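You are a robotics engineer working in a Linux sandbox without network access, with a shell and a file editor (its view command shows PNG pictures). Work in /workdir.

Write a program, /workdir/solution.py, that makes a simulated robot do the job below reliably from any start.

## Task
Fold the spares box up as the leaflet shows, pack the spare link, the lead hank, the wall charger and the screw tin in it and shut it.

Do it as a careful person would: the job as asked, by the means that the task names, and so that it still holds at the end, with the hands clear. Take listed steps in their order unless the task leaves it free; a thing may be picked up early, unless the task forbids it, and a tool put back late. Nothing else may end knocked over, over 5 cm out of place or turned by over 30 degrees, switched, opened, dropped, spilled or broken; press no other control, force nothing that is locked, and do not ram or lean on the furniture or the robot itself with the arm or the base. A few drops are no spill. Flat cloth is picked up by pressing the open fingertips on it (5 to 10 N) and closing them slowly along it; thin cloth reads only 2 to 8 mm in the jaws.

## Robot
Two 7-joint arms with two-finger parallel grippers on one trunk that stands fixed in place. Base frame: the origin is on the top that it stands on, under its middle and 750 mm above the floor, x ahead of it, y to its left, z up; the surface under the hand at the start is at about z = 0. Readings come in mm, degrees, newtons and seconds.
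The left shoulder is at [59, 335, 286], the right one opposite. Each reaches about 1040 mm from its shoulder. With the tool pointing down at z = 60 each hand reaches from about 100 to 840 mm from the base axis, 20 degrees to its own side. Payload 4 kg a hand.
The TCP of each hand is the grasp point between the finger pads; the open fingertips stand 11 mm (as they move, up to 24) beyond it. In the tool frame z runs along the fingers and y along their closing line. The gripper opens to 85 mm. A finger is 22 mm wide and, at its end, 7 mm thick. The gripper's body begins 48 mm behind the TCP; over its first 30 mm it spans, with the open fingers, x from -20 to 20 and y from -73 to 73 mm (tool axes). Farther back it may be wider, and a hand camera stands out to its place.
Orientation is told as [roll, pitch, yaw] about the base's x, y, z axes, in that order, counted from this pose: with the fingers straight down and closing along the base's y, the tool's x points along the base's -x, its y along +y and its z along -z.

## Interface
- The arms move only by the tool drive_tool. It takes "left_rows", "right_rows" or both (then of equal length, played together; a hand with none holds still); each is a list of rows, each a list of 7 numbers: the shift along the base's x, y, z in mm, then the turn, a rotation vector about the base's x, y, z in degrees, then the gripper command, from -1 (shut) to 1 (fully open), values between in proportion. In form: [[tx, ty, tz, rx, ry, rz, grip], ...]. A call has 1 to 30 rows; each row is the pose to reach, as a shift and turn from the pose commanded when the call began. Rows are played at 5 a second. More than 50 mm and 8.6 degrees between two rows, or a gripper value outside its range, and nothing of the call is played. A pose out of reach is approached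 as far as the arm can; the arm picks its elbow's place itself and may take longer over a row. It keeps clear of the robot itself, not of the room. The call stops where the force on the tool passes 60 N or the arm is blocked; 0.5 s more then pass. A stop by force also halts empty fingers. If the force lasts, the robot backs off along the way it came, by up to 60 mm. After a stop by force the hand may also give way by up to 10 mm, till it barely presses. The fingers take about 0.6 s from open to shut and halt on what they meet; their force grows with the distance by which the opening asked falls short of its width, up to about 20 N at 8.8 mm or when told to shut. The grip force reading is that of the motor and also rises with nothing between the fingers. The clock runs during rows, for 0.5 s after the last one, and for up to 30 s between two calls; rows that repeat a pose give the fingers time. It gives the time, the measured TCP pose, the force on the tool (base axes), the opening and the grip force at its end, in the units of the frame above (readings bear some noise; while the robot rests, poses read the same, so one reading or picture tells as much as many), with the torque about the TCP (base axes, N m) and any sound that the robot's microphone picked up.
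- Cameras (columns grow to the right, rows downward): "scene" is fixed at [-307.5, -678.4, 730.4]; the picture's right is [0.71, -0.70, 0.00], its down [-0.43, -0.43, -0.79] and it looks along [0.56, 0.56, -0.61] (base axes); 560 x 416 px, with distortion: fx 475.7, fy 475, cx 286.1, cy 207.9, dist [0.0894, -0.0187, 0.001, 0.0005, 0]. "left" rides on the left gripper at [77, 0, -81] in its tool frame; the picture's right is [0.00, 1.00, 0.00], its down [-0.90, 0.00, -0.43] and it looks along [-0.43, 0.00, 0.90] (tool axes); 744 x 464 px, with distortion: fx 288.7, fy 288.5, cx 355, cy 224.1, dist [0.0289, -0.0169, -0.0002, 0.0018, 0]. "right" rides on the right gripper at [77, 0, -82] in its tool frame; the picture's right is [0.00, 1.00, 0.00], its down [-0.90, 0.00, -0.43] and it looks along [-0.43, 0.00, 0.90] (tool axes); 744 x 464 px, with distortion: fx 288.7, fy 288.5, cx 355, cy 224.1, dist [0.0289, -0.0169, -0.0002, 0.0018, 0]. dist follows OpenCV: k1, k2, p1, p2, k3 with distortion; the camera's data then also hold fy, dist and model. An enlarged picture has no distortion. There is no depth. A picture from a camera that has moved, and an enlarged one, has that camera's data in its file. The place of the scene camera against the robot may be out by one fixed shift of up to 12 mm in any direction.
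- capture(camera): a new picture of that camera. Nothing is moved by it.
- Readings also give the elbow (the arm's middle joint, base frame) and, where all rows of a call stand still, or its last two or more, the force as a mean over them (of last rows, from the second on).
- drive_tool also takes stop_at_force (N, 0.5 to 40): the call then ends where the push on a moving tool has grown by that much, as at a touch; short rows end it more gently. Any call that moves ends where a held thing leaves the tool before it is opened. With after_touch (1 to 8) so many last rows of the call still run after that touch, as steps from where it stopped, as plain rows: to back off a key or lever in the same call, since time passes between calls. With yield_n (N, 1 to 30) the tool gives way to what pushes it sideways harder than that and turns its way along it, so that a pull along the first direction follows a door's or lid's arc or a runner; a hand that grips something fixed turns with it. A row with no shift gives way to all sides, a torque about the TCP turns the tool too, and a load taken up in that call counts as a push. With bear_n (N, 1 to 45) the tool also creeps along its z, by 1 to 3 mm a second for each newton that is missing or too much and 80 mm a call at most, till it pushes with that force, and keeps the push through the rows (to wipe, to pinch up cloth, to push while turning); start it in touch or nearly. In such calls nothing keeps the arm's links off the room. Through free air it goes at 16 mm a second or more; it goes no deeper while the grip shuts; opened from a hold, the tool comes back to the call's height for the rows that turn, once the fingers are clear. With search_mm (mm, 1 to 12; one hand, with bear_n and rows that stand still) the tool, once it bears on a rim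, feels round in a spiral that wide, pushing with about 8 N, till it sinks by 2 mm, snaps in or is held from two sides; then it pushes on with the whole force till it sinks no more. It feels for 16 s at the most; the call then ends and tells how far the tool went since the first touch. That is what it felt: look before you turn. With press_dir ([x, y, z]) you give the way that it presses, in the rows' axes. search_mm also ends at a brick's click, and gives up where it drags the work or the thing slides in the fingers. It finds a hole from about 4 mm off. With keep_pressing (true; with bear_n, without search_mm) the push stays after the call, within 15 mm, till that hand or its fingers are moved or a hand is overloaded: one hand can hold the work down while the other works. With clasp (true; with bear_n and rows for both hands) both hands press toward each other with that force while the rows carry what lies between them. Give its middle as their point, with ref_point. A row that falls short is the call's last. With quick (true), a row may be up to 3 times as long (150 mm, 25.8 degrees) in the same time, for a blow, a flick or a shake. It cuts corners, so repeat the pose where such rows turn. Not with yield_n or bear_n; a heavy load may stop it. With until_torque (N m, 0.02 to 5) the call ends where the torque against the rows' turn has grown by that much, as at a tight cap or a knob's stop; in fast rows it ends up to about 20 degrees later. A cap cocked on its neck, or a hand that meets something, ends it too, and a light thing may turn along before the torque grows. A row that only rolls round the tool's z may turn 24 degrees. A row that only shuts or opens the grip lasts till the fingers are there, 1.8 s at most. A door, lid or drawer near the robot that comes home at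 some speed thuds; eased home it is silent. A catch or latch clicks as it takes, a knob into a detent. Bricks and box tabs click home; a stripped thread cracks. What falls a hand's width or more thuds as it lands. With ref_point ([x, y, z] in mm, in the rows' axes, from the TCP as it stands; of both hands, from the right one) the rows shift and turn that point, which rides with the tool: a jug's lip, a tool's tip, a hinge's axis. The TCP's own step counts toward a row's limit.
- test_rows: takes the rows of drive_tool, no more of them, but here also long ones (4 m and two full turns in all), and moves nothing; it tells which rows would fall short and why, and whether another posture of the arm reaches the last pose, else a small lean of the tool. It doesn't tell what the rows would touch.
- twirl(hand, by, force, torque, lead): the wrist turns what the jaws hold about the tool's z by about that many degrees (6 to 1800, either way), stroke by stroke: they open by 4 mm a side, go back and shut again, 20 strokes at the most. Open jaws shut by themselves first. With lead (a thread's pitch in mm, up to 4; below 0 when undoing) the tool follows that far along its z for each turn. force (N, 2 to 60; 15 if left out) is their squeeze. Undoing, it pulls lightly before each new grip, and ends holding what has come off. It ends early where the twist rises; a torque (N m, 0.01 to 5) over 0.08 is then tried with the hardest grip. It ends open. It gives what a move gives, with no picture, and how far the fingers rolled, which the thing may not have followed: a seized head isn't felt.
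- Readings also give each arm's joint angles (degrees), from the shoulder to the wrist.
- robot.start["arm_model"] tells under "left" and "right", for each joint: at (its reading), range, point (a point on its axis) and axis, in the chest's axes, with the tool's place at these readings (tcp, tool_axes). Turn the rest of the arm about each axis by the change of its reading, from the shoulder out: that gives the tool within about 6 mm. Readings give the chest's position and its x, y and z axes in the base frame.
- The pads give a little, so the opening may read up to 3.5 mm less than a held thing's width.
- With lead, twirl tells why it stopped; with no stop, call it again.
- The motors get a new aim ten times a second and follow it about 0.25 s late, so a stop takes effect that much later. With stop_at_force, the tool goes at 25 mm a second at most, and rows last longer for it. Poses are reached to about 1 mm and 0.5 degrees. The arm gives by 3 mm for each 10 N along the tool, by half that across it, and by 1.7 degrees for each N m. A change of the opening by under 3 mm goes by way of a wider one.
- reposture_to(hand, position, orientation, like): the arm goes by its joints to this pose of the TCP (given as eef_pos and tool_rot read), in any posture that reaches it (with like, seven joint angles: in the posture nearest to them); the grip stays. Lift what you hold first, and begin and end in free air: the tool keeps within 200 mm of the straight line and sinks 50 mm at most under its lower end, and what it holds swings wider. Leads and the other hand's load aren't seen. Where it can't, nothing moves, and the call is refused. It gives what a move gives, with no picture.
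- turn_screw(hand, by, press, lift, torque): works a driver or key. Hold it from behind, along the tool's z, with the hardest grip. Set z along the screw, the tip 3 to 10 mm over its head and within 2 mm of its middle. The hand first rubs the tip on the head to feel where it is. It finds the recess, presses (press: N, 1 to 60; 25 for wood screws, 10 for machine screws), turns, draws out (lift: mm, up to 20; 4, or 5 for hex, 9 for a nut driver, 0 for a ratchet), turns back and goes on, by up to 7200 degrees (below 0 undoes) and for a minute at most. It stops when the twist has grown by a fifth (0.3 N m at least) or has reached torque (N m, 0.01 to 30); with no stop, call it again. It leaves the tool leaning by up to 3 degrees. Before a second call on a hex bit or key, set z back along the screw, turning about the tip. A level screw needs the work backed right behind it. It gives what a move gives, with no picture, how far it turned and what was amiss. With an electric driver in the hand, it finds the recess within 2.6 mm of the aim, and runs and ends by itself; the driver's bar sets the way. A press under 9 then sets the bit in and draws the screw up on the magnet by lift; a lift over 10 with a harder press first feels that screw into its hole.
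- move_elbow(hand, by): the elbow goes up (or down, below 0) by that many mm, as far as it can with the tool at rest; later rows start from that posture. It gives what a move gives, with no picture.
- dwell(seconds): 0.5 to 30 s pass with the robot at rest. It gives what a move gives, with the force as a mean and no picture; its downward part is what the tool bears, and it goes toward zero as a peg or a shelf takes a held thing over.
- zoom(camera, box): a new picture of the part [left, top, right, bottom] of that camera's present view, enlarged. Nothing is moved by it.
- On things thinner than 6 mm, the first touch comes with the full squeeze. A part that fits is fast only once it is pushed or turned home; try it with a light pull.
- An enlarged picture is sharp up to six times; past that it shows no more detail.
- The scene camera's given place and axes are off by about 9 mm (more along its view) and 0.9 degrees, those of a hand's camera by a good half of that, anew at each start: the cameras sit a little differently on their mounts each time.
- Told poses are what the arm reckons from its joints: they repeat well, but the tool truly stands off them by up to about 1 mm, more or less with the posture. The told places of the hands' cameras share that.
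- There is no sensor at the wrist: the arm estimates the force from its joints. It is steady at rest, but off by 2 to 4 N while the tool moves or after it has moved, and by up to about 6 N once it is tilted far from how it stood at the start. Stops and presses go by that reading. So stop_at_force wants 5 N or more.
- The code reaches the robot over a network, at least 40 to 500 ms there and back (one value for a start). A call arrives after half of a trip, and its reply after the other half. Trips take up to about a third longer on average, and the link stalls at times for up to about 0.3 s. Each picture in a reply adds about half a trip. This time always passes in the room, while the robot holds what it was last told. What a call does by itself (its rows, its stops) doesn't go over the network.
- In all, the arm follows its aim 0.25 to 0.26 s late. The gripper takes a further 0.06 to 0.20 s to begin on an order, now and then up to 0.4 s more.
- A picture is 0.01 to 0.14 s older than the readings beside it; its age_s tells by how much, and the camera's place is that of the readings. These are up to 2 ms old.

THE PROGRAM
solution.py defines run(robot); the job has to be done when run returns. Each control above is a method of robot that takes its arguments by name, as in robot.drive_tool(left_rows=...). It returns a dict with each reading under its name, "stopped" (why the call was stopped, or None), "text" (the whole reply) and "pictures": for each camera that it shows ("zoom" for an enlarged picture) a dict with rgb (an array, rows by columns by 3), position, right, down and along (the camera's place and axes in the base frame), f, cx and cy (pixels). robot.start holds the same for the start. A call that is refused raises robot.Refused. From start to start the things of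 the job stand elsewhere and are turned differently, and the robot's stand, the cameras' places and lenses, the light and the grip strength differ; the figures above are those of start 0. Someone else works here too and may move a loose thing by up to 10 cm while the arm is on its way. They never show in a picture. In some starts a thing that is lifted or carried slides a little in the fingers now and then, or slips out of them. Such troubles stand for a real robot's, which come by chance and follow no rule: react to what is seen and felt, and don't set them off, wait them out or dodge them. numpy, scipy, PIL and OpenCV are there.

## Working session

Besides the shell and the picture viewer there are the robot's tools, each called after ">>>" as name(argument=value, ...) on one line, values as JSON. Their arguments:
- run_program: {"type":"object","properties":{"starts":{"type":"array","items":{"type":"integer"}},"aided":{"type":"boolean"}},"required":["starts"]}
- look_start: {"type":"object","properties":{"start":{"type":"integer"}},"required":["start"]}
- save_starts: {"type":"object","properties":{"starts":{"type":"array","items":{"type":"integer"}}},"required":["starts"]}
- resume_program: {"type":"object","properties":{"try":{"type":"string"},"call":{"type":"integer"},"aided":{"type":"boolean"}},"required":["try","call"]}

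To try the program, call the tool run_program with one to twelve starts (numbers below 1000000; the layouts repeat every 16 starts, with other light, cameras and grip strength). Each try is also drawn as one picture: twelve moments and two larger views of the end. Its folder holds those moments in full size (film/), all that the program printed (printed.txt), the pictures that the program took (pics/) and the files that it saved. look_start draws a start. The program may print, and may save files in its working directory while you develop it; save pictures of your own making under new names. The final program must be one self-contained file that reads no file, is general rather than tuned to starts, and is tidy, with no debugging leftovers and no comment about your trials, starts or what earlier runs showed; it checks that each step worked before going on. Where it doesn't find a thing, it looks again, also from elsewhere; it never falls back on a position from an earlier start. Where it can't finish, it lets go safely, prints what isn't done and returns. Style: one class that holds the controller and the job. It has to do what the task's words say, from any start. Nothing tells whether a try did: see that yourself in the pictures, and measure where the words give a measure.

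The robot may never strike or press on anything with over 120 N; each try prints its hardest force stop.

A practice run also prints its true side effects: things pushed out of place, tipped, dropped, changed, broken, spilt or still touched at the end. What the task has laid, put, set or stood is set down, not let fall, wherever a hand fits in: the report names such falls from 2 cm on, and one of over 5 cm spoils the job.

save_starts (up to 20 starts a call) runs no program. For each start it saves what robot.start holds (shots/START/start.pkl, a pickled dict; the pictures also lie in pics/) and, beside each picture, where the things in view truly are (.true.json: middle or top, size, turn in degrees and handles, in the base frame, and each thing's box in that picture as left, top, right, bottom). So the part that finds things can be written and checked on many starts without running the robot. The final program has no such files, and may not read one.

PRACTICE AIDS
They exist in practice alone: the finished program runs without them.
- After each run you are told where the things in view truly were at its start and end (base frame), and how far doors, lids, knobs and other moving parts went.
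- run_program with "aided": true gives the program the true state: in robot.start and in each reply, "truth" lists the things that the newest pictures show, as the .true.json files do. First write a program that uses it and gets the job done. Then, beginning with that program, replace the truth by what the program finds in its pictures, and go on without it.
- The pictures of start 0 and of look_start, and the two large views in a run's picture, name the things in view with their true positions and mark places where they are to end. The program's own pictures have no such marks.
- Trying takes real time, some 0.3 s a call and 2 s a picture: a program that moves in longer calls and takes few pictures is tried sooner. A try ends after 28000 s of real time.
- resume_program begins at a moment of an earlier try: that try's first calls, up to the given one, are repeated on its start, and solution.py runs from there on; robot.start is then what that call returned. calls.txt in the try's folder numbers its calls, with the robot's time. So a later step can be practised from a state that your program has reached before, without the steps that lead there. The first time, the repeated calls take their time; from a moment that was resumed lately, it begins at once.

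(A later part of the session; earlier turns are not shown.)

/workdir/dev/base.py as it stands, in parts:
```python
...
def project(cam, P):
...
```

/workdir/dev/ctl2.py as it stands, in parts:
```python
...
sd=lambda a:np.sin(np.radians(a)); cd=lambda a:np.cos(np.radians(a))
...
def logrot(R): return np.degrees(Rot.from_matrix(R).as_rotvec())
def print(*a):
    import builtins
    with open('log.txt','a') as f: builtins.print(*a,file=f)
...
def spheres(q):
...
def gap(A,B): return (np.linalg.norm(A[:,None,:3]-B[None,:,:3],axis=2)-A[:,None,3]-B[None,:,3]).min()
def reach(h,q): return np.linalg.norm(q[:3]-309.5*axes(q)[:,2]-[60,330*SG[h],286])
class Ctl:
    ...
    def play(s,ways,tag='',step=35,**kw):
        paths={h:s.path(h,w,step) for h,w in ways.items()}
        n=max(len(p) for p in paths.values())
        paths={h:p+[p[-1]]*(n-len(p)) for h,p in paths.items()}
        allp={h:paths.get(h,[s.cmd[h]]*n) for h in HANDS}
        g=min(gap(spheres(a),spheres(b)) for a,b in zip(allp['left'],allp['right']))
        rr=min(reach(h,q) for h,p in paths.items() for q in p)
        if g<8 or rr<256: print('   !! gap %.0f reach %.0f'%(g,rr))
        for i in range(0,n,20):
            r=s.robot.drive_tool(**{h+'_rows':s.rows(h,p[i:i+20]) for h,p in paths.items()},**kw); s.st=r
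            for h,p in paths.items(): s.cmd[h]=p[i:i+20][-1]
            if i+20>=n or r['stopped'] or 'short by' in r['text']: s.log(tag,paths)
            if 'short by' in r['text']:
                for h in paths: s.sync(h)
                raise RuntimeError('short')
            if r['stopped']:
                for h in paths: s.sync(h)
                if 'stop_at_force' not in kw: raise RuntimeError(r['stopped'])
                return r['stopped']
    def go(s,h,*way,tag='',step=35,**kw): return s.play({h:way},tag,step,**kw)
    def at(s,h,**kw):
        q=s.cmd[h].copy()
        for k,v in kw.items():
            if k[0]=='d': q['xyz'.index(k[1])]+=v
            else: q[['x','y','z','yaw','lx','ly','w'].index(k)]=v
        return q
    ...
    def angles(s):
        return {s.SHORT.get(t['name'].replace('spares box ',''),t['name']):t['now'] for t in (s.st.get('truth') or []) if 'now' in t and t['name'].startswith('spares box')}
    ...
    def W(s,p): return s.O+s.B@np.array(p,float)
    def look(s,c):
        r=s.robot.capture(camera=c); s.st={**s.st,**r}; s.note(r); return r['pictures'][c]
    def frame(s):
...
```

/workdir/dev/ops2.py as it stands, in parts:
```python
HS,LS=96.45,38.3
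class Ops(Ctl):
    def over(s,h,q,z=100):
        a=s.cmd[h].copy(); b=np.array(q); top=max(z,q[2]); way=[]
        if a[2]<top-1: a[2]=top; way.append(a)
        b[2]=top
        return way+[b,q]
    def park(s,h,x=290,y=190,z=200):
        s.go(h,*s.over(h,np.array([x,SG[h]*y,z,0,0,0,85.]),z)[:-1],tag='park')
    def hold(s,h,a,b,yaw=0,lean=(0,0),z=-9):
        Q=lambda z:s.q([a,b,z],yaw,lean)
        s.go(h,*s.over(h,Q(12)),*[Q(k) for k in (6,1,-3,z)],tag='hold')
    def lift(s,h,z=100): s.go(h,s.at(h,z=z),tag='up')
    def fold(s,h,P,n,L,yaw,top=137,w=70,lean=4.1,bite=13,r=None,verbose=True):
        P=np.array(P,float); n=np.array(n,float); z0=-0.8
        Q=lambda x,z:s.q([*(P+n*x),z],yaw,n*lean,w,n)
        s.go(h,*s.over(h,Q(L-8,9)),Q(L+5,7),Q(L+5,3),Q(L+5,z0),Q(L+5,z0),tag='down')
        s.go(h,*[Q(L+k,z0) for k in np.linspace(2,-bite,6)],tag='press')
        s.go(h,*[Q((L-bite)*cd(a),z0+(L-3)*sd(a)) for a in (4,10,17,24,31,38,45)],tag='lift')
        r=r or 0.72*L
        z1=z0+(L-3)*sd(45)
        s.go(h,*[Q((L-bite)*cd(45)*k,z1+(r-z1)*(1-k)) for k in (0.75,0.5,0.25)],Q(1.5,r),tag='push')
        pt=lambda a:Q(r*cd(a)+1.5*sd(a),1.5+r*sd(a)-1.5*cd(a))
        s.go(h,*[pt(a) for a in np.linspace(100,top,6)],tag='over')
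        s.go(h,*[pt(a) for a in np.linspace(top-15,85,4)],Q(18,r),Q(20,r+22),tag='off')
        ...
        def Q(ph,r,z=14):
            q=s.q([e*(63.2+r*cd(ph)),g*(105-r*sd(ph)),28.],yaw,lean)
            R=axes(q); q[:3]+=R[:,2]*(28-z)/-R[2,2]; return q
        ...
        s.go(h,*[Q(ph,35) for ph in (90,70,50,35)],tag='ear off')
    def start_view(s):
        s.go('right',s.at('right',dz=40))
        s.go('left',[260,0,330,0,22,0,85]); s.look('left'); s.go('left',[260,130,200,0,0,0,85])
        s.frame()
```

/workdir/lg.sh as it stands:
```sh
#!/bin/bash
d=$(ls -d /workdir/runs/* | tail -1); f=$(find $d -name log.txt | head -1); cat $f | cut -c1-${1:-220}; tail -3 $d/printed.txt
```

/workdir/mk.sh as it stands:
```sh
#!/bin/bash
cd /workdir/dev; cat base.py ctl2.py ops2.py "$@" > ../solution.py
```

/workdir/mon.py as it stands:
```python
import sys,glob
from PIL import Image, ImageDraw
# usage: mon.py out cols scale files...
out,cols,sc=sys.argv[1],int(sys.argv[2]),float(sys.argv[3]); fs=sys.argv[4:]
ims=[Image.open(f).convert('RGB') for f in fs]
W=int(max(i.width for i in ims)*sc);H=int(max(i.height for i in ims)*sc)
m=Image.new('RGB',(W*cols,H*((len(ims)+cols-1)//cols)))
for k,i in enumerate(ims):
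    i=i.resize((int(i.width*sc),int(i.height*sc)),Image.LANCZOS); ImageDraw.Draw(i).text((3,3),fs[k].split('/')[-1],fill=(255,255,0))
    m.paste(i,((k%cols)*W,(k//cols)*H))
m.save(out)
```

```bash
cd /workdir; ./lg.sh; d=$(ls -d runs/* | tail -1); python3 mon.py /tmp/a.png 3 1 $(ls $d/pics/*zoom.png)
```

```text
frame [223.8  27.8   0. ] -1.08 1 5
{'SR': 61.9, 'eRF': 76.9, 'h3': 21.7, 'h1': 34.8, 'eRB': 72.8, 'h2': 15.3, 'BW': 0.7, 'eLF': 74.0, 'SL': 63.3, 'eLB': 72.0}
  138  | l p(-95,75,140) e(0.3,-0.3,0.5) F(-0,-1,-0) w0 g32 el(131,296,699)  >> SR=62 eRF=77 h1=35 eRB=73 h2=15 h3=22 eLF=74 SL=63 eLB=72 box[224.0, 28.0, 1.0, -91.0, 0]
  139 up | r p(-10,-34,64) e(-1.3,-1.2,-16.4) F(-1,-1,0) w0 g32 el(248,-189,635)  >> 
  142 hold | r p(49,-2,28) e(-0.4,-0.1,14.0) F(-6,-8,35) w0 g30 el(266,-148,605)  >> 
  143 down | l p(-132,44,57) e(0.1,-0.8,0.2) F(-0,0,1) w0 g32 el(157,165,661)  >> 
  144 roll53,33 | l p(-119,45,57) e(0.1,-0.4,0.1) F(-3,0,1) w0 g32 el(166,169,660)  >> h3=24 h2=18 h1=40
  146 roll44,41 | l p(-110,44,66) e(0.2,-1.0,1.2) F(-3,-0,-0) w0 g32 el(173,184,664)  >> h1=48
  147 roll34,47 | l p(-100,45,72) e(0.4,-0.4,0.6) F(-4,0,-0) w0 g32 el(180,195,666)  >> h1=56
  148 roll20,50 | l p(-87,45,75) e(-0.3,-0.4,0.5) F(-4,1,3) w0 g32 el(188,203,666)  >> h2=21 eLF=78 h1=68
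  150 roll3,49 | l p(-70,44,75) e(-0.4,-0.6,1.6) F(-4,2,3) w0 g32 el(198,209,664)  >> h3=27 h2=23 eLF=90 h1=84
  151 roll-3,46 | l p(-64,45,73) e(-0.3,-0.4,3.3) F(-4,1,9) w0 g32 el(202,209,663)  >> eLF=100 h1=91
  152 roll-6,41 | l p(-59,44,70) e(1.2,-1.0,5.1) F(-1,1,15) w0 g32 el(204,206,661)  >> eLF=112 h1=98
  152 roll-6,36 | l p(-62,43,65) e(-1.3,-2.4,5.0) F(-4,-1,11) w0 g32 el(204,199,659)  >> h2=21 h3=22 h1=103 eLF=128
  153 roll-6,32 | l p(-60,43,62) e(1.1,-2.4,5.9) F(-1,0,16) w0 g32 el(204,195,658)  >> h1=109 eLF=145 SL=62
  155 up | r p(49,-2,91) e(-0.0,-0.1,0.6) F(-1,-0,0) w0 g32 el(238,-183,637)  >> eLF=147 SL=59 SR=58 eRF=146
  159 round | r p(30,-93,103) e(-0.3,0.1,0.6) F(-0,0,1) w42 g0 el(219,-282,672)  >> eLF=144 SR=57 SL=57 eRF=144
   !! gap -34 reach 288
  160 over | r p(-48,-44,98) e(12.0,12.0,31.0) F(2,-2,-2) w42 g0 el(238,-262,661) stopped in row 4 (right hand): the force on the tool passed its limit at 77 N (the readings are from after the stop) (hand on the other ar
    if 'stop_at_force' not in kw: raise RuntimeError(r['stopped'])
                                  ^^^^^^^^^^^^^^^^^^^^^^^^^^^^^^^^
RuntimeError: stopped in row 4 (right hand): the force on the tool passed its limit at 77 N (the readings are from after the stop) (hand on the other arm); the commanded pose is now the measured one
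```

View /tmp/a.png

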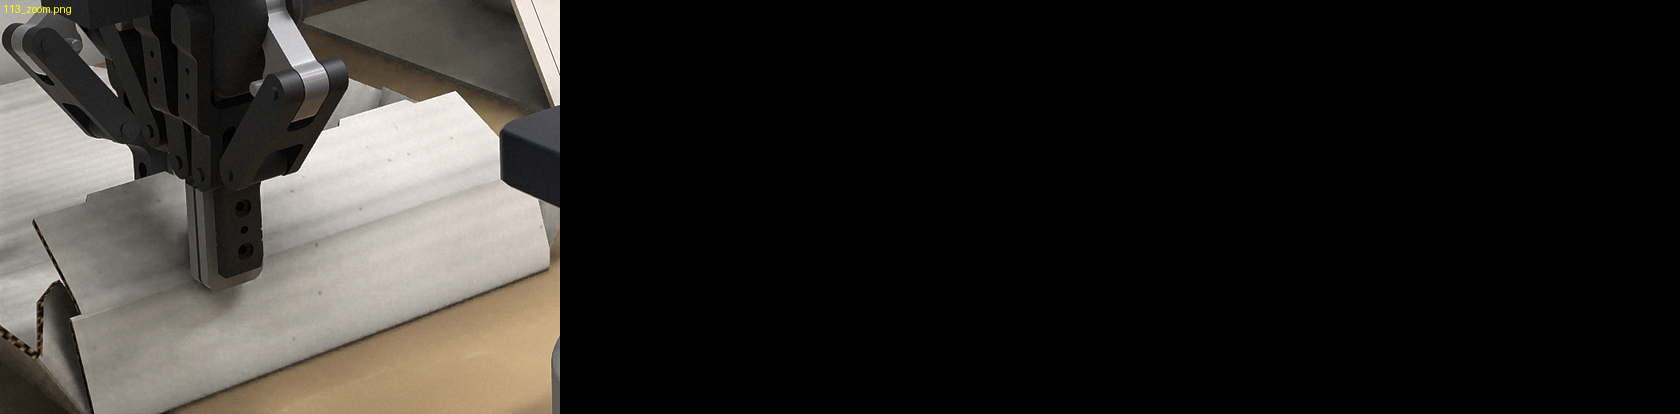

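```bash
cd /workdir; python3 - <<'EOF'
s=open('dev/ctl2.py').read()
s=s.replace("        for i in range(0,n,20):\n            r=s.robot","        if g<-5 or rr<244: raise RuntimeError('unsafe %s gap %.0f reach %.0f'%(tag,g,rr))\n        for i in range(0,n,20):\n            r=s.robot")
open('dev/ctl2.py','w').write(s)
EOF
cat > /tmp/hs.py <<'EOF'
exec(open('/workdir/dev/base.py').read()); exec(open('/workdir/dev/ctl2.py').read().replace('def print(','def print_('))
import itertools
class F(Ctl):
    def __init__(s): s.O=np.array([220,28,0.]); s.A=0
c=F(); n=np.array([-1.,0]); 
def traj(b,kind):
    P=np.array([-66.6,b]); Q=lambda x,z,w=60,l=4.6:c.q([*(P+n*x),z],90,n*l,w,n)
    T0=[Q(84,0),Q(60,30),Q(40,22),Q(28,28),Q(15,11),Q(28,0),Q(20,25)]
    T1=[Q(10,28),Q(-5,33),Q(-5,33,60,15),Q(-5,33,36,15),Q(0,25,32,5),Q(1.5,12,10,0)]
    return [T0,T1,T0+T1][kind]
for kind,b in ((0,32),(1,32),(1,10),(2,32),(2,45)):
    T=traj(b,kind); S=[spheres(q) for q in T]; out=[]
    for a,bb,yaw,lx,ly in itertools.product((-15,0,15,30,45),(-60,-45,-30,-15,0,15),(-180,-135,-225),(0,7,14,21,28),(0,-7,-14)):
        q=c.q([a,bb,-9],yaw,(lx,ly)); s=spheres(q)
        g=min(gap(s,x) for x in S)
        H=np.array([a,bb]); R=H+11/29*(H-[-106,b]); m=min(66-R[0],96-abs(R[1]))
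        if g>6 and (kind==1 or m>5): out.append((round(np.hypot(lx,ly)),round(g),round(m),a,bb,yaw,lx,ly,round(reach('right',q)),round((s[:,1]-s[:,3]).min()),round((s[:,0]+s[:,3]).max())))
    print(kind,b,[round(reach('left',q)) for q in T])
    for o in sorted(out)[:6]: print('  ',o)
EOF
python3 /tmp/hs.py
```

```text
0 32 [274, 282, 284, 288, 287, 282, 289]
   (7, 6, 5, 15, -45, -180, 7, 0, 382, -84, 353)
   (7, 10, 5, 15, -45, -135, 7, 0, 382, -69, 342)
   (7, 11, 5, 15, -45, -225, 7, 0, 382, -102, 342)
   (10, 6, 5, 15, -30, -180, 7, -7, 361, -96, 353)
   (10, 6, 5, 15, -30, -135, 7, -7, 361, -96, 342)
   (10, 8, 5, 15, -45, -180, 7, -7, 349, -111, 353)
1 32 [293, 299, 283, 281, 291, 293]
   (7, 6, -16, 30, -45, -225, 7, 0, 390, -102, 357)
   (7, 6, -16, 30, -45, -135, 7, 0, 390, -69, 357)
   (7, 7, -16, 30, -60, -180, 7, 0, 379, -99, 368)
   (7, 7, -16, 30, -60, -135, 0, -7, 322, -126, 335)
   (7, 8, -36, 45, -45, -225, 0, -7, 343, -124, 350)
   (7, 8, -36, 45, -45, -180, 0, -7, 343, -111, 369)
1 10 [313, 319, 304, 302, 311, 313]
   (7, 8, -36, 45, -60, -225, 7, 0, 388, -117, 372)
   (7, 15, -36, 45, -45, -180, 7, 0, 400, -84, 383)
   (7, 19, -36, 45, -60, -180, 7, 0, 388, -99, 383)
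   (10, 7, -36, 45, -45, -225, 7, -7, 368, -123, 371)
   (10, 13, -16, 30, -60, -225, 7, -7, 347, -138, 356)
   (10, 13, -16, 30, -60, -135, 7, -7, 347, -126, 357)
2 32 [274, 282, 284, 288, 287, 282, 289, 293, 299, 283, 281, 291, 293]
   (14, 6, 5, 15, -45, -180, 14, 0, 405, -84, 370)
   (14, 11, 5, 15, -45, -135, 14, 0, 405, -69, 370)
   (14, 13, 5, 15, -45, -225, 14, 0, 405, -102, 370)
   (16, 7, 5, 15, -30, -135, 14, -7, 386, -96, 370)
   (16, 7, 26, 0, -30, -225, 14, -7, 376, -108, 355)
   (16, 7, 26, 0, -30, -135, 14, -7, 376, -96, 355)
2 45 [261, 270, 271, 276, 275, 270, 277, 281, 287, 270, 269, 279, 281]
   (10, 13, 5, 15, -45, -135, 7, -7, 349, -111, 342)
   (14, 6, 5, 15, -30, -180, 14, 0, 417, -69, 370)
   (14, 7, 5, 15, -45, -180, 14, 0, 405, -84, 370)
   (14, 7, 17, 0, -45, -225, 14, 0, 396, -102, 355)
   (14, 8, 17, 0, -45, -135, 14, 0, 396, -69, 355)
   (14, 9, 5, 15, -30, -135, 14, 0, 417, -54, 370)
```

```bash
cd /workdir; cat > dev/e12.py <<'EOF'
def snap(c,p,r=90):
    cam=c.look('scene'); u,v=project(cam,c.W(p))
    c.robot.zoom(camera='scene',box=[int(u-r*.7),int(v-r*.6),int(u+r*.7),int(v+r*.4)])
def run(robot):
    c=Ops(robot); c.frame(); print(c.angles())
    c.hold('right',0,-30,yaw=-135,lean=(17,-7),z=-10)
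    h='left'; n=np.array([-1.,0]); w=60; P=np.array([-66.6,32]); z0=-0.8
    Q=lambda x,z,w=w,l=4.6:c.q([*(P+n*x),z],90,n*l,w,n)
    c.go(h,[230,170,200,90,0,0,w],[130,90,110,90,0,0,w])
    X=79.7
    c.go(h,*c.over(h,Q(X-8,9)),Q(X+6,7),Q(X+6,3),Q(X+6,z0),Q(X+6,z0),tag='down')
    c.go(h,*[Q(X+k,z0) for k in np.linspace(3,-6,4)],tag='press')
    c.go(h,*[Q(*p) for p in ((73,3),(72,8),(70,14),(67,20),(63,25),(58,29),(52,33))],tag='curl')
    c.go(h,Q(62,27),Q(74,18),Q(84,10),Q(86,3),tag='rel'); c.frame()
    c.go(h,Q(76,3),Q(68,7),Q(60,13),Q(52,18),Q(46,22),Q(40,26),tag='stand')
    for p in ((32,29),(24,27),(18,21),(15,15),(14,10)):
        c.go(h,Q(*p),step=5,tag='low%d,%d'%p)
    c.go(h,Q(18,21),Q(28,28),Q(42,26),Q(56,20),Q(56,5),Q(54,z0),Q(54,z0),tag='rel'); c.frame()
    L=41; bite=11
    c.go(h,*[Q(L+k,z0) for k in np.linspace(6,-bite,7)],tag='press')
    for seg in ((4,10,17),(24,31),(38,45)):
        c.go(h,*[Q((L-bite)*cd(a),z0+(L-3)*sd(a)) for a in seg],tag='lift')
    for p in ((15,29),(8,31),(1,32),(-5,33)):
        c.go(h,Q(*p),step=5,tag='push%d,%d'%p)
    c.go(h,Q(-5,33,60,15),tag='lean'); snap(c,[-66,25,30])
    c.go(h,*[Q(-5,33,k,15) for k in (55,50,45,40,35,35)],tag='close')
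    for p in ((-4,31,35,9),(-2,28,35,3),(0,24,32,0),(1,20,27,0),(1.5,17,21,0),(1.5,15,15,0)):
        c.go(h,Q(*p),Q(*p),tag='tuck%d,%d,%d,%d'%p)
    G=lambda w,z=15:c.q([*(P+n*-3.3),z],90,(0,0),w)
    c.go(h,G(8),G(0),G(0),G(0),tag='pinch')
    snap(c,[-66,25,30])
    c.go(h,G(16),G(16),tag='open'); c.go(h,G(30),G(30),tag='open')
    c.go(h,c.at(h,z=120),tag='up')
    c.lift('right'); c.frame(); snap(c,[-66,25,30])
EOF
./mk.sh e12.py; sed -n 44,52p runs/026_start9/calls.txt
```

```text
44 88.9 s drive_tool
45 91.6 s drive_tool
46 93.5 s drive_tool
47 94.8 s drive_tool
48 95.8 s drive_tool
49 97.5 s drive_tool
50 99.2 s drive_tool
51 104.0 s drive_tool
52 106.9 s drive_tool
```

>>> resume_program(try="026_start9", call=50, aided=true)

```text
start 9: the program crashed; ended at 151 s after 32 calls; force stops 0; side effects: spares is still touched; spares front is still touched; spares roll is still touched; spares inner is still touched; picture: runs/031_start9/film.png
truly, at the start (base frame, mm): spares box middle [200.0, -16.0, 2.0], turned -96.0 degrees; spare link middle [132.0, 222.0, 8.0], turned 3.0 degrees; spares box inside top [201.0, -16.0, 3.0], turned -96.0 degrees; lead hank middle [270.0, 171.0, 11.0], turned -3.0 degrees; wall charger middle [55.0, -198.0, 11.0], turned -120.0 degrees; screw tin middle [130.0, -263.0, 9.0], turned -68.0 degrees; box leaflet middle [368.0, -372.0, 133.0], turned -87.0 degrees; spares box right lid wing middle [357.0, -139.0, 2.0], turned to 0.0 degrees (shut 90.0, open 0.0); spares box left lid wing middle [379.0, 72.0, 2.0], turned to 0.0 degrees (shut 90.0, open 0.0); spares box left back ear middle [296.0, 90.0, 2.0], turned to 0.0 degrees (shut 90.0, open 0.0); spares box right back ear middle [272.0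, -140.0, 2.0], turned to 0.0 degrees (shut 90.0, open 0.0); spares box lid flap middle [441.0, -41.0, 2.0], turned to 0.0 degrees (shut 90.0, open 0.0); spares box lid middle [365.0, -33.0, 2.0], turned to -0.0 degrees (shut 90.0, open 0.0); spares box back wall middle [285.0, -25.0, 2.0], turned to -0.0 degrees (shut 90.0, open 0.0); spares box left side middle [212.0, 99.0, 2.0], turned to 0.0 degrees (shut 90.0, open 0.0); spares box right side middle [188.0, -131.0, 2.0], turned to 0.0 degrees (shut 90.0, open 0.0)
truly, at the end (base frame, mm): spares box middle [236.0, 27.0, 2.0], turned -93.0 degrees; spare link middle [132.0, 222.0, 8.0], turned 3.0 degrees; spares box inside top [238.0, 27.0, 3.0], turned -93.0 degrees; lead hank middle [269.0, 171.0, 11.0], turned -5.0 degrees; wall charger middle [55.0, -198.0, 11.0], turned -120.0 degrees; screw tin middle [130.0, -263.0, 9.0], turned -68.0 degrees; spares box wall top middle [156.0, 30.0, 41.0], turned to 22.1 degrees (shut 90.0, open 0.0); spares box front wall middle [163.0, 30.0, 19.0], turned to 68.8 degrees (shut 90.0, open 0.0); spares box inner wall middle [162.0, 30.0, 61.0], turned to 18.1 degrees (shut 90.0, open 0.0); spares box left front ear middle [172.0, 116.0, 29.0], turned to 77.3 degrees (shut 90.0, open 0.0); spares box right side middle [231.0, -79.0, 18.0], turned to 59.3 degrees (shut 90.0, open 0.0); spares box right front ear middle [164.0, -57.0, 29.0], turned to 77.1 degrees (shut 90.0, open 0.0); spares box right back ear middle [302.0, -65.0, 28.0], turned to 72.8 degrees (shut 90.0, open 0.0); spares box back wall middle [322.0, 23.0, 2.0], turned to 0.1 degrees (shut 90.0, open 0.0); spares box left side middle [241.0, 133.0, 18.0], turned to 59.7 degrees (shut 90.0, open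 0.0); spares box left back ear middle [310.0, 112.0, 28.0], turned to 71.9 degrees (shut 90.0, open 0.0)
truly, parts that move: spares box right lid wing turns from 90 (shut) to 0 (open) degrees: 0 at the start, 0 to 0 on the way, 0 at the end; spares box left lid wing turns from 90 (shut) to 0 (open) degrees: 0 at the start, 0 to 0 on the way, 0 at the end; spares box left back ear turns from 90 (shut) to 0 (open) degrees: 0 at the start, 0 to 72.1 on the way, 71.9 at the end; spares box right back ear turns from 90 (shut) to 0 (open) degrees: 0 at the start, 0 to 73 on the way, 72.8 at the end; spares box lid flap turns from 90 (shut) to 0 (open) degrees: 0 at the start, 0 to 0 on the way, -0 at the end; spares box lid turns from 90 (shut) to 0 (open) degrees: -0 at the start, -0.1 to -0 on the way, -0 at the end; spares box back wall turns from 90 (shut) to 0 (open) degrees: -0 at the start, -0 to 0.2 on the way, 0.1 at the end; spares box left side turns from 90 (shut) to 0 (open) degrees: 0 at the start, 0 to 89.6 on the way, 59.7 at the end
Traceback (most recent call last):
  File "solution.py", line 215, in run
    c.go(h,Q(*p),Q(*p),tag='tuck%d,%d,%d,%d'%p)
    ~~~~^^^^^^^^^^^^^^^^^^^^^^^^^^^^^^^^^^^^^^^
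  File "solution.py", line 98, in go
    def go(s,h,*way,tag='',step=35,**kw): return s.play({h:way},tag,step,**kw)
                                                 ~~~~~~^^^^^^^^^^^^^^^^^^^^^^^
  File "solution.py", line 96, in play
    if 'stop_at_force' not in kw: raise RuntimeError(r['stopped'])
                                  ^^^^^^^^^^^^^^^^^^^^^^^^^^^^^^^^
RuntimeError: stopped in row 2 (left hand): the held thing left the tool; the commanded pose is now the measured one
```

```bash
cd /workdir; ./lg.sh; d=$(ls -d runs/* | tail -1); python3 mon.py /tmp/a.png 3 1 $(ls $d/pics/*zoom.png)
```

```text
frame [221.3  26.4   0. ] -0.59 1 8
{'eLB': 72.0, 'SL': 65.8, 'WL': 0.0, 'eLF': 73.9, 'BW': 0.0, 'lid': -0.0, 'eRB': 72.9, 'SR': 62.3, 'h1': 0.1, 'flap': -0.0}
  106 hold | r p(8,-32,26) e(0.7,0.6,13.6) F(-3,-5,37) w0 g30 el(305,-192,599)  >> SR=62 eRB=73 eRF=77 eLB=72 SL=66 eLF=74 box[221.0, 26.0, 1.0, -91.0, 0]
  110  | l p(-92,63,109) e(0.1,0.4,-0.6) F(1,1,1) w60 g0 el(151,250,689)  >> 
  113 down | l p(-124,32,21) e(0.3,0.3,0.3) F(1,0,4) w60 g1 el(98,106,640)  >> 
  114 press | l p(-118,33,20) e(-6.5,1.3,-0.3) F(-16,1,3) w62 g8 el(110,107,639)  >> 
  116 curl | l p(-96,35,56) e(-6.1,2.7,1.4) F(-14,4,10) w62 g9 el(153,160,659)  >> h3=42 h2=19 box[224.0, 27.0, 1.0, -91.0, 0]
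  118 rel | l p(-124,33,24) e(-0.1,1.0,-0.6) F(1,-1,1) w60 g0 el(102,110,642)  >> h3=18 h2=6
frame [224.2  27.4   0. ] -1.22 1 5
  120 stand | l p(-81,33,47) e(-2.7,1.0,-0.5) F(-11,-0,2) w62 g5 el(158,153,655)  >> h3=47 h1=16 h2=22
  121 low32,29 | l p(-75,33,51) e(-4.7,1.2,0.3) F(-13,-0,6) w62 g7 el(167,161,656)  >> h1=21 h2=32
   !! gap 8 reach 288
  122 low24,27 | l p(-65,33,48) e(-2.9,1.3,-0.0) F(-10,-0,4) w62 g5 el(172,160,654)  >> h3=41 h1=18 h2=73
   !! gap 8 reach 289
  123 low18,21 | l p(-59,34,43) e(-2.3,1.6,0.3) F(-6,-0,4) w61 g4 el(175,155,651)  >> h3=37 eLF=89 h1=12 h2=104 eRF=89
  124 low15,15 | l p(-55,33,37) e(-1.8,1.4,0.7) F(-5,1,5) w61 g3 el(176,148,647)  >> eLF=93 h1=6 h2=119 eRF=93
  126 low14,10 | l p(-54,33,32) e(-1.7,1.2,0.7) F(-5,1,6) w61 g4 el(175,141,644)  >> eLF=90 h1=1 h2=130 eRF=90
  128 rel | l p(-92,33,21) e(-0.0,1.4,0.3) F(-1,-1,4) w60 g1 el(131,113,639)  >> h3=32 h2=101 h1=4 eLF=75 SR=41 eRF=76 SL=41
frame [224.4  27.4   0. ] -1.42 1 5
  130 press | l p(-75,33,20) e(-6.4,1.2,-0.4) F(-16,1,3) w62 g8 el(153,119,637)  >> 
  131 lift | l p(-72,33,30) e(-5.2,1.4,-1.9) F(-15,1,-2) w62 g7 el(160,133,644)  >> h1=18 eLF=86 SR=39 eRF=86 SL=39
  132 lift | l p(-68,34,38) e(-4.4,1.7,-1.8) F(-13,1,-0) w62 g6 el(166,145,649)  >> h3=23 h1=32 h2=74 eLF=76 SR=49 eRF=78 SL=50
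   !! gap 8 reach 287
  133 lift | l p(-62,34,46) e(-3.0,1.7,-1.2) F(-9,2,0) w61 g4 el(172,157,653)  >> h2=62 h1=48 eLF=80 eRF=80
   !! gap 8 reach 290
  134 push15,29 | l p(-57,34,50) e(-3.3,1.7,-0.8) F(-10,3,3) w62 g5 el(178,164,654)  >> h2=59 h1=58 eLF=88 eRF=88
  136 push8,31 | l p(-49,33,52) e(-2.5,1.1,-0.6) F(-8,2,3) w61 g4 el(183,169,655)  >> h3=21 h2=56 h1=72 eLF=100 SR=51 eRF=100 SL=52
  137 push1,32 | l p(-41,33,53) e(-2.1,1.2,-0.3) F(-7,2,2) w61 g4 el(187,172,655)  >> h2=53 h1=84 eLF=110 SR=53 eRF=111 SL=54
  138 push-5,33 | l p(-36,33,53) e(-2.4,0.9,-1.0) F(-7,1,-0) w61 g3 el(194,175,654)  >> h2=49 h1=93 eLF=122 SR=55 eRF=122 SL=56
  139 lean | l p(-38,33,58) e(-0.6,1.0,-0.9) F(-4,2,-2) w61 g2 el(117,147,660)  >> h2=47 h1=95 eLF=124 eRF=124
  142 close | l p(-50,33,60) e(1.1,1.2,-0.1) F(1,3,0) w47 g34 el(109,147,662)  >> h3=40 h2=36 h1=89 eLF=115 eRF=115
  143 tuck-4,31,35,9 | l p(-48,33,58) e(0.9,0.8,1.7) F(1,3,8) w45 g36 el(158,163,660)  >> h3=47 h2=32
   !! gap 8 reach 297
  144 tuck-2,28,35,3 | l p(-49,33,56) e(-0.3,0.8,4.3) F(-2,3,16) w44 g30 el(202,181,653)  >> h2=34 h1=86
  146 tuck0,24,32,0 | l p(-54,33,54) e(-2.9,0.9,6.7) F(-8,4,26) w42 g32 el(226,189,646)  >> h2=40 h1=78 eLF=106 SR=58 eRF=106 SL=59
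  147 tuck1,20,27,0 | l p(-57,31,48) e(-2.6,-0.6,3.8) F(-6,2,16) w32 g14 el(220,178,644)  >> h2=28 h3=23 h1=86 eLF=95 eRF=95
   !! gap 8 reach 297
  149 tuck1,17,21,0 | l p(-59,32,42) e(-1.1,-0.3,0.6) F(-3,0,4) w22 g3 el(219,171,641)  >> h2=18 h3=15 eLF=90 eRF=90
  150 tuck1,15,15,0 | l p(-62,31,39) e(-1.5,-0.6,0.0) F(-2,0,1) w14 g1 el(215,166,641) stopped in row 2 (left hand): the held thing left the tool; the commanded pose is now the measured one >> h2=22 h1=69 h3=18 eLF=77 eR
    if 'stop_at_force' not in kw: raise RuntimeError(r['stopped'])
                                  ^^^^^^^^^^^^^^^^^^^^^^^^^^^^^^^^
RuntimeError: stopped in row 2 (left hand): the held thing left the tool; the commanded pose is now the measured one
```

View /tmp/a.png

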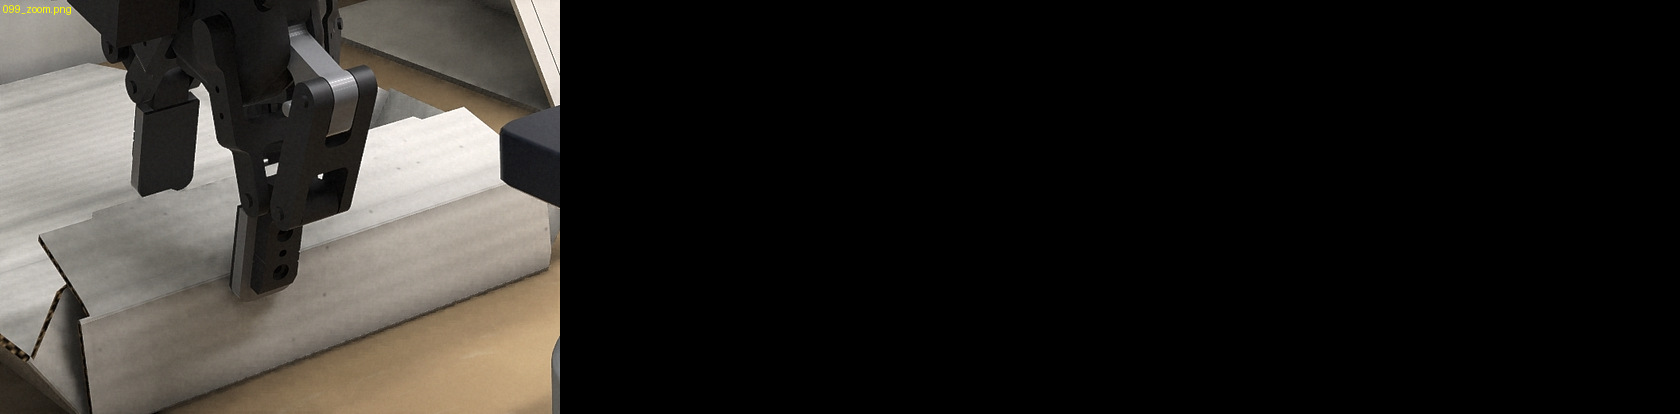

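```bash
cd /workdir; python3 - <<'EOF'
s=open('dev/ops2.py').read()
i=s.index("    def fold("); j=s.index("    def start_view")
s=s[:i]+'''    def fold(s,h,P,n,L,yaw,top=160,w=60,lean=4.8,bite=13,r=None,w2=46,push=7):
        P=np.array(P,float); n=np.array(n,float); z0=-0.8
        Q=lambda x,z,w=w:s.q([*(P+n*x),z],yaw,n*lean,w,n)
        s.go(h,*s.over(h,Q(L-8,9)),Q(L+5,7),Q(L+5,3),Q(L+5,z0),Q(L+5,z0),tag='down')
        s.go(h,*[Q(L+k,z0) for k in np.linspace(2,-bite,6)],tag='press')
        s.go(h,*[Q((L-bite)*cd(a),z0+(L-3)*sd(a)) for a in (4,10,17,24,31,38,45)],tag='lift')
        s.go(h,Q(L*.8,L*.45),Q(L+4,8),Q(L+5,3,w2),Q(L+5,2,w2),tag='rel')
        r=r or L-7
        s.go(h,*[Q(L*cd(a)-2,max(2,L*sd(a)-11),w2) for a in (20,30,40,50,60,70,80)],Q(1.5,r-2,w2),tag='stand')
        pt=lambda a,e=0:Q(r*cd(a)+1.5*sd(a),1.5+r*sd(a)-1.5*cd(a)-e,w2)
        s.go(h,*[pt(a) for a in np.linspace(100,top,6)],pt(top,push),pt(top,push),tag='over')
        s.go(h,*[pt(a) for a in np.linspace(top-15,90,5)],Q(12,r,w2),Q(14,r+22,w2),tag='off')
    def side(s,h,a,**kw):
        g=SG[h]; s.fold(h,(a,g*HS),(0,g),LS,0,**kw)
    def carry(s,h,a,b,O,A,yaw=0,w=36,n=None):
        g=np.sign(b)
        s.go(h,*s.over(h,s.q([a,b+4*g,12],yaw,w=w)),tag='straddle')
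        s.go(h,s.q([a,b+2*g,12],yaw,w=18),s.q([a,b,12],yaw),s.q([a,b,12],yaw),tag='pinch')
        s.O=np.append(O,0); s.A=A
        s.go(h,s.q([a,b,12],yaw),step=15,tag='slide')
        s.go(h,s.q([a,b+2*g,12],yaw,w=18),s.q([a,b+4*g,12],yaw,w=w),s.q([a,b+4*g,14],yaw,w=w),s.q([a,b+4*g,60],yaw,w=w),tag='free')
    def ear(s,h,e,end=120,lean=(0,0),yaw=0):
        g=SG[h]; lean=np.array(lean,float)
        def Q(ph,r,z=24):
            return s.q([e*(63.2+r*cd(ph)),g*(102-r*sd(ph)),z],yaw,lean)
        s.go(h,*s.over(h,Q(-48,44)),tag='ear down')
        s.go(h,*[Q(ph,35) for ph in (*range(-30,106,15),end)],tag='ear')
        s.go(h,*[Q(ph,35) for ph in (90,70,50,35)],tag='ear off')
'''+s[j:]
open('dev/ops2.py','w').write(s)
EOF
cat > dev/e9.py <<'EOF'
def run(robot):
    c=Ops(robot); c.start_view()
    c.hold('right',-5,-50)
    c.side('left',45)
    c.lift('right'); c.park('right',y=150,z=200)
    c.carry('left',30,HS,(222,29),0); c.frame()
    c.hold('left',5,55)
    c.side('right',45); c.frame()
    c.ear('right',1)
    c.lift('left'); c.hold('left',35,60)
    c.ear('right',-1,lean=(0,4))
    c.lift('right'); c.lift('left'); c.go('left',c.q([35,110,80],0))
    c.hold('right',35,-65,lean=(0,-4)); c.frame()
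    c.ear('left',1)
    c.ear('left',-1,lean=(0,-12))
    c.lift('left'); c.lift('right'); c.frame()
    c.go('left',[230,140,200,0,0,0,60])
EOF
./mk.sh e9.py
```

```text
(no output)
```

>>> run_program(starts=[9], aided=true)

```text
start 9: the program ran to its end; ended at 96 s after 47 calls; force stops 0; side effects: none; picture: runs/032_start9/film.png
truly, at the start (base frame, mm): spares box middle [200.0, -16.0, 2.0], turned -96.0 degrees; spare link middle [132.0, 222.0, 8.0], turned 3.0 degrees; spares box inside top [201.0, -16.0, 3.0], turned -96.0 degrees; lead hank middle [270.0, 171.0, 11.0], turned -3.0 degrees; wall charger middle [55.0, -198.0, 11.0], turned -120.0 degrees; screw tin middle [130.0, -263.0, 9.0], turned -68.0 degrees; box leaflet middle [368.0, -372.0, 133.0], turned -87.0 degrees; spares box right lid wing middle [357.0, -139.0, 2.0], turned to 0.0 degrees (shut 90.0, open 0.0); spares box left lid wing middle [379.0, 72.0, 2.0], turned to 0.0 degrees (shut 90.0, open 0.0); spares box left back ear middle [296.0, 90.0, 2.0], turned to 0.0 degrees (shut 90.0, open 0.0); spares box right back ear middle [272.0, -140.0, 2.0], turned to 0.0 degrees (shut 90.0, open 0.0); spares box lid flap middle [441.0, -41.0, 2.0], turned to 0.0 degrees (shut 90.0, open 0.0); spares box lid middle [365.0, -33.0, 2.0], turned to -0.0 degrees (shut 90.0, open 0.0); spares box back wall middle [285.0, -25.0, 2.0], turned to -0.0 degrees (shut 90.0, open 0.0); spares box left side middle [212.0, 99.0, 2.0], turned to 0.0 degrees (shut 90.0, open 0.0); spares box right side middle [188.0, -131.0, 2.0], turned to 0.0 degrees (shut 90.0, open 0.0)
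truly, at the end (base frame, mm): spares box middle [222.0, 31.0, 2.0], turned -90.0 degrees; spare link middle [217.0, 210.0, 8.0], turned 2.0 degrees; spares box inside top [223.0, 31.0, 3.0], turned -90.0 degrees; lead hank middle [270.0, 171.0, 11.0], turned -3.0 degrees; wall charger middle [55.0, -198.0, 11.0], turned -120.0 degrees; screw tin middle [130.0, -263.0, 9.0], turned -68.0 degrees; spares box right back ear middle [291.0, -52.0, 26.0], turned to 71.8 degrees (shut 90.0, open 0.0); spares box right side middle [221.0, -72.0, 20.0], turned to 72.9 degrees (shut 90.0, open 0.0); spares box back wall middle [307.0, 30.0, 2.0], turned to 0.1 degrees (shut 90.0, open 0.0); spares box right front ear middle [151.0, -50.0, 26.0], turned to 71.5 degrees (shut 90.0, open 0.0); spares box front wall middle [136.0, 31.0, 2.0], turned to 0.1 degrees (shut 90.0, open 0.0); spares box left back ear middle [292.0, 113.0, 26.0], turned to 70.5 degrees (shut 90.0, open 0.0); spares box right lid wing middle [390.0, -76.0, 2.0], turned to 0.0 degrees (shut 90.0, open 0.0); spares box lid middle [388.0, 30.0, 2.0], turned to -0.1 degrees (shut 90.0, open 0.0); spares box left side middle [222.0, 133.0, 20.0], turned to 73.0 degrees (shut 90.0, open 0.0); spares box wall top middle [113.0, 31.0, 2.0], turned to -0.0 degrees (shut 90.0, open 0.0)
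truly, parts that move: spares box right lid wing turns from 90 (shut) to 0 (open) degrees: 0 at the start, 0 to 0 on the way, 0 at the end; spares box left lid wing turns from 90 (shut) to 0 (open) degrees: 0 at the start, 0 to 0 on the way, 0 at the end; spares box left back ear turns from 90 (shut) to 0 (open) degrees: 0 at the start, -29.8 to 139.1 on the way, 70.5 at the end; spares box right back ear turns from 90 (shut) to 0 (open) degrees: 0 at the start, -31.6 to 141.2 on the way, 71.8 at the end; spares box lid flap turns from 90 (shut) to 0 (open) degrees: 0 at the start, 0 to 0 on the way, 0 at the end; spares box lid turns from 90 (shut) to 0 (open) degrees: -0 at the start, -0.1 to -0 on the way, -0.1 at the end; spares box back wall turns from 90 (shut) to 0 (open) degrees: -0 at the start, -0.1 to 0.4 on the way, 0.1 at the end; spares box left side turns from 90 (shut) to 0 (open) degrees: 0 at the start, 0 to 148.2 on the way, 73 at the end
```

```bash
cd /workdir; ./lg.sh
```

```text
    1  | r p(412,-201,373) e(-0.5,-0.1,0.1) F(1,-1,-1) w85 g0 el(178,-411,682)  >>  box[200.0, -16.0, 2.0, -96.0, 0]
    3  | l p(260,-0,330) e(-0.4,-0.3,0.0) F(1,1,-1) w85 g0 el(242,280,662)  >> 
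    6  | l p(260,130,200) e(0.3,-0.2,0.0) F(-1,0,-0) w85 g0 el(118,333,703)  >> 
frame [199.8 -16.    0. ] -6.06 1 7
   10 hold | r p(-6,-51,26) e(-1.3,-0.8,11.4) F(-2,-3,34) w0 g30 el(250,-171,626)  >> 
   12 down | l p(45,111,21) e(-0.1,-0.4,0.4) F(-0,-1,4) w60 g0 el(263,202,631)  >> 
   14 press | l p(45,104,20) e(-0.2,10.8,-1.0) F(3,17,2) w62 g9 el(262,194,629)  >> 
   17 lift | l p(45,93,46) e(-0.2,7.1,0.4) F(1,15,6) w62 g8 el(253,217,642)  >> SL=44
   18 rel | l p(45,118,26) e(-0.1,-0.3,0.2) F(-1,-1,1) w46 g0 el(260,210,636)  >> SL=19
   20 stand | l p(44,79,52) e(-0.8,2.4,-1.3) F(-0,5,-1) w46 g2 el(252,218,643)  >> SL=85
   23 over | l p(44,52,38) e(-0.7,5.1,8.1) F(-2,12,24) w48 g9 el(255,185,630)  >> eLB=-30 SL=148 eLF=-30
   25 off | l p(45,89,77) e(-0.5,0.1,0.3) F(-0,0,-0) w46 g0 el(242,252,657)  >> eLB=-18 SL=76 eLF=-18
   26 up | r p(-5,-50,100) e(-0.1,-0.1,-0.1) F(-1,-0,0) w0 g21 el(237,-250,659)  >> 
   28 park | r p(104,-124,200) e(0.3,-0.6,0.3) F(1,1,0) w85 g0 el(173,-382,688)  >> 
   30 straddle | l p(29,100,35) e(-0.6,-0.5,0.1) F(0,1,1) w36 g0 el(248,195,638)  >> 
   32 pinch | l p(30,96,36) e(0.1,-0.3,-0.0) F(0,1,0) w3 g35 el(248,195,637)  >> SL=90
   33 slide | l p(30,97,36) e(-0.4,0.3,0.1) F(0,-1,0) w3 g34 el(249,220,646)  >>  box[221.0, 28.0, 2.0, -90.0, 0]
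   35 free | l p(30,100,83) e(-0.2,-0.2,-0.1) F(-0,0,-1) w36 g0 el(223,275,670)  >> SL=76 box[221.0, 31.0, 2.0, -90.0, 0]
frame [221.4  30.7   0. ] -0.29 1 6
   37 hold | l p(4,55,26) e(-0.7,-0.4,10.7) F(-3,2,33) w0 g30 el(238,178,636)  >> 
   40 down | r p(45,-111,22) e(-0.2,0.0,1.1) F(-0,-0,4) w60 g0 el(293,-225,620)  >> 
   42 press | r p(45,-104,21) e(-0.1,-10.6,0.1) F(1,-15,5) w62 g9 el(297,-219,615)  >> 
   44 lift | r p(45,-94,46) e(0.0,-8.2,-0.1) F(2,-13,4) w62 g7 el(293,-241,625)  >> SR=41
   46 rel | r p(45,-119,26) e(-0.2,0.0,0.2) F(-2,-0,-1) w46 g0 el(292,-234,623)  >> SR=17
   48 stand | r p(44,-79,52) e(-0.6,-2.6,-0.8) F(-1,-5,-2) w46 g2 el(293,-241,625)  >> SR=83
   50 over | r p(44,-52,38) e(-0.9,-5.7,7.8) F(-1,-13,22) w49 g9 el(301,-209,609)  >> eRB=-32 SR=149 eRF=-32
   52 off | r p(45,-89,77) e(-0.2,0.2,0.1) F(0,-0,-1) w46 g0 el(282,-270,639)  >> eRB=-20 SR=76 eRF=-20
frame [221.4  30.8   0. ] -0.26 1 6
   54 ear down | r p(91,-135,48) e(-1.3,-0.5,0.3) F(-1,-1,-1) w0 g28 el(315,-283,617)  >> 
   57 ear | r p(45,-71,48) e(-0.2,0.4,0.4) F(-1,0,-1) w0 g28 el(303,-222,612)  >> eRB=141 SR=74
   59 ear off | r p(92,-82,48) e(-0.2,-0.3,-0.5) F(-1,-0,-0) w0 g29 el(325,-248,603)  >> eRB=72
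   60 up | l p(5,55,99) e(-0.3,0.1,-0.6) F(-1,0,-1) w0 g32 el(211,258,672)  >> 
   62 hold | l p(35,59,26) e(0.5,-0.6,10.8) F(-3,5,34) w0 g30 el(262,198,630)  >> 
   66 ear down | r p(-92,-133,48) e(0.8,0.4,0.3) F(0,-0,-0) w0 g28 el(219,-175,643)  >> 
   69 ear | r p(-45,-70,49) e(0.8,0.4,0.7) F(-0,1,0) w0 g29 el(257,-169,621)  >> eRF=141
   71 ear off | r p(-92,-79,48) e(-0.1,1.0,-0.5) F(-0,0,-1) w0 g28 el(227,-151,628)  >> eRF=72
   72 up | r p(-93,-80,100) e(-0.9,0.6,0.3) F(-1,0,-0) w0 g28 el(219,-203,654)  >> 
   74 up | l p(35,60,99) e(-0.2,0.2,-0.8) F(-1,0,-1) w0 g32 el(225,266,668)  >> 
   75  | l p(35,110,104) e(-0.2,-0.0,-0.0) F(-1,-0,-0) w0 g32 el(207,302,679)  >> 
   77 hold | r p(34,-65,26) e(-0.6,1.5,11.3) F(-3,-3,30) w0 g30 el(295,-203,611)  >> 
frame [221.4  30.8   0. ] -0.28 1 7
   79 ear down | l p(93,135,48) e(0.6,-0.1,-0.1) F(-1,-1,0) w0 g32 el(277,289,644)  >> 
   82 ear | l p(45,72,49) e(-0.2,-0.1,0.5) F(0,-0,-0) w0 g32 el(255,230,645)  >> eLB=139 SL=73
   83 ear off | l p(92,82,48) e(-0.1,0.2,-0.2) F(-1,-1,-0) w0 g32 el(282,255,636)  >> eLB=70
   !! gap 54 reach 252
   86 ear down | l p(-93,130,48) e(-0.4,0.4,-0.1) F(0,0,1) w0 g32 el(190,165,651)  >> 
   89 ear | l p(-45,66,48) e(0.3,-0.5,0.2) F(-2,-0,0) w0 g32 el(228,161,633)  >> eLF=139 SL=76
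   91 ear off | l p(-91,77,48) e(0.4,0.2,0.3) F(-0,-2,0) w0 g32 el(200,149,639)  >> eLF=70 SL=73
   92 up | l p(-92,77,100) e(-0.4,-0.1,-0.5) F(-1,-0,-1) w0 g32 el(183,204,668)  >> 
   94 up | r p(35,-66,100) e(0.3,0.3,-0.2) F(-0,-1,-1) w0 g28 el(275,-267,642)  >> 
frame [221.6  30.6   0. ] -0.34 1 5
   96  | l p(8,110,200) e(-0.0,0.2,0.5) F(-1,-0,-1) w60 g0 el(78,334,706)  >> 
```

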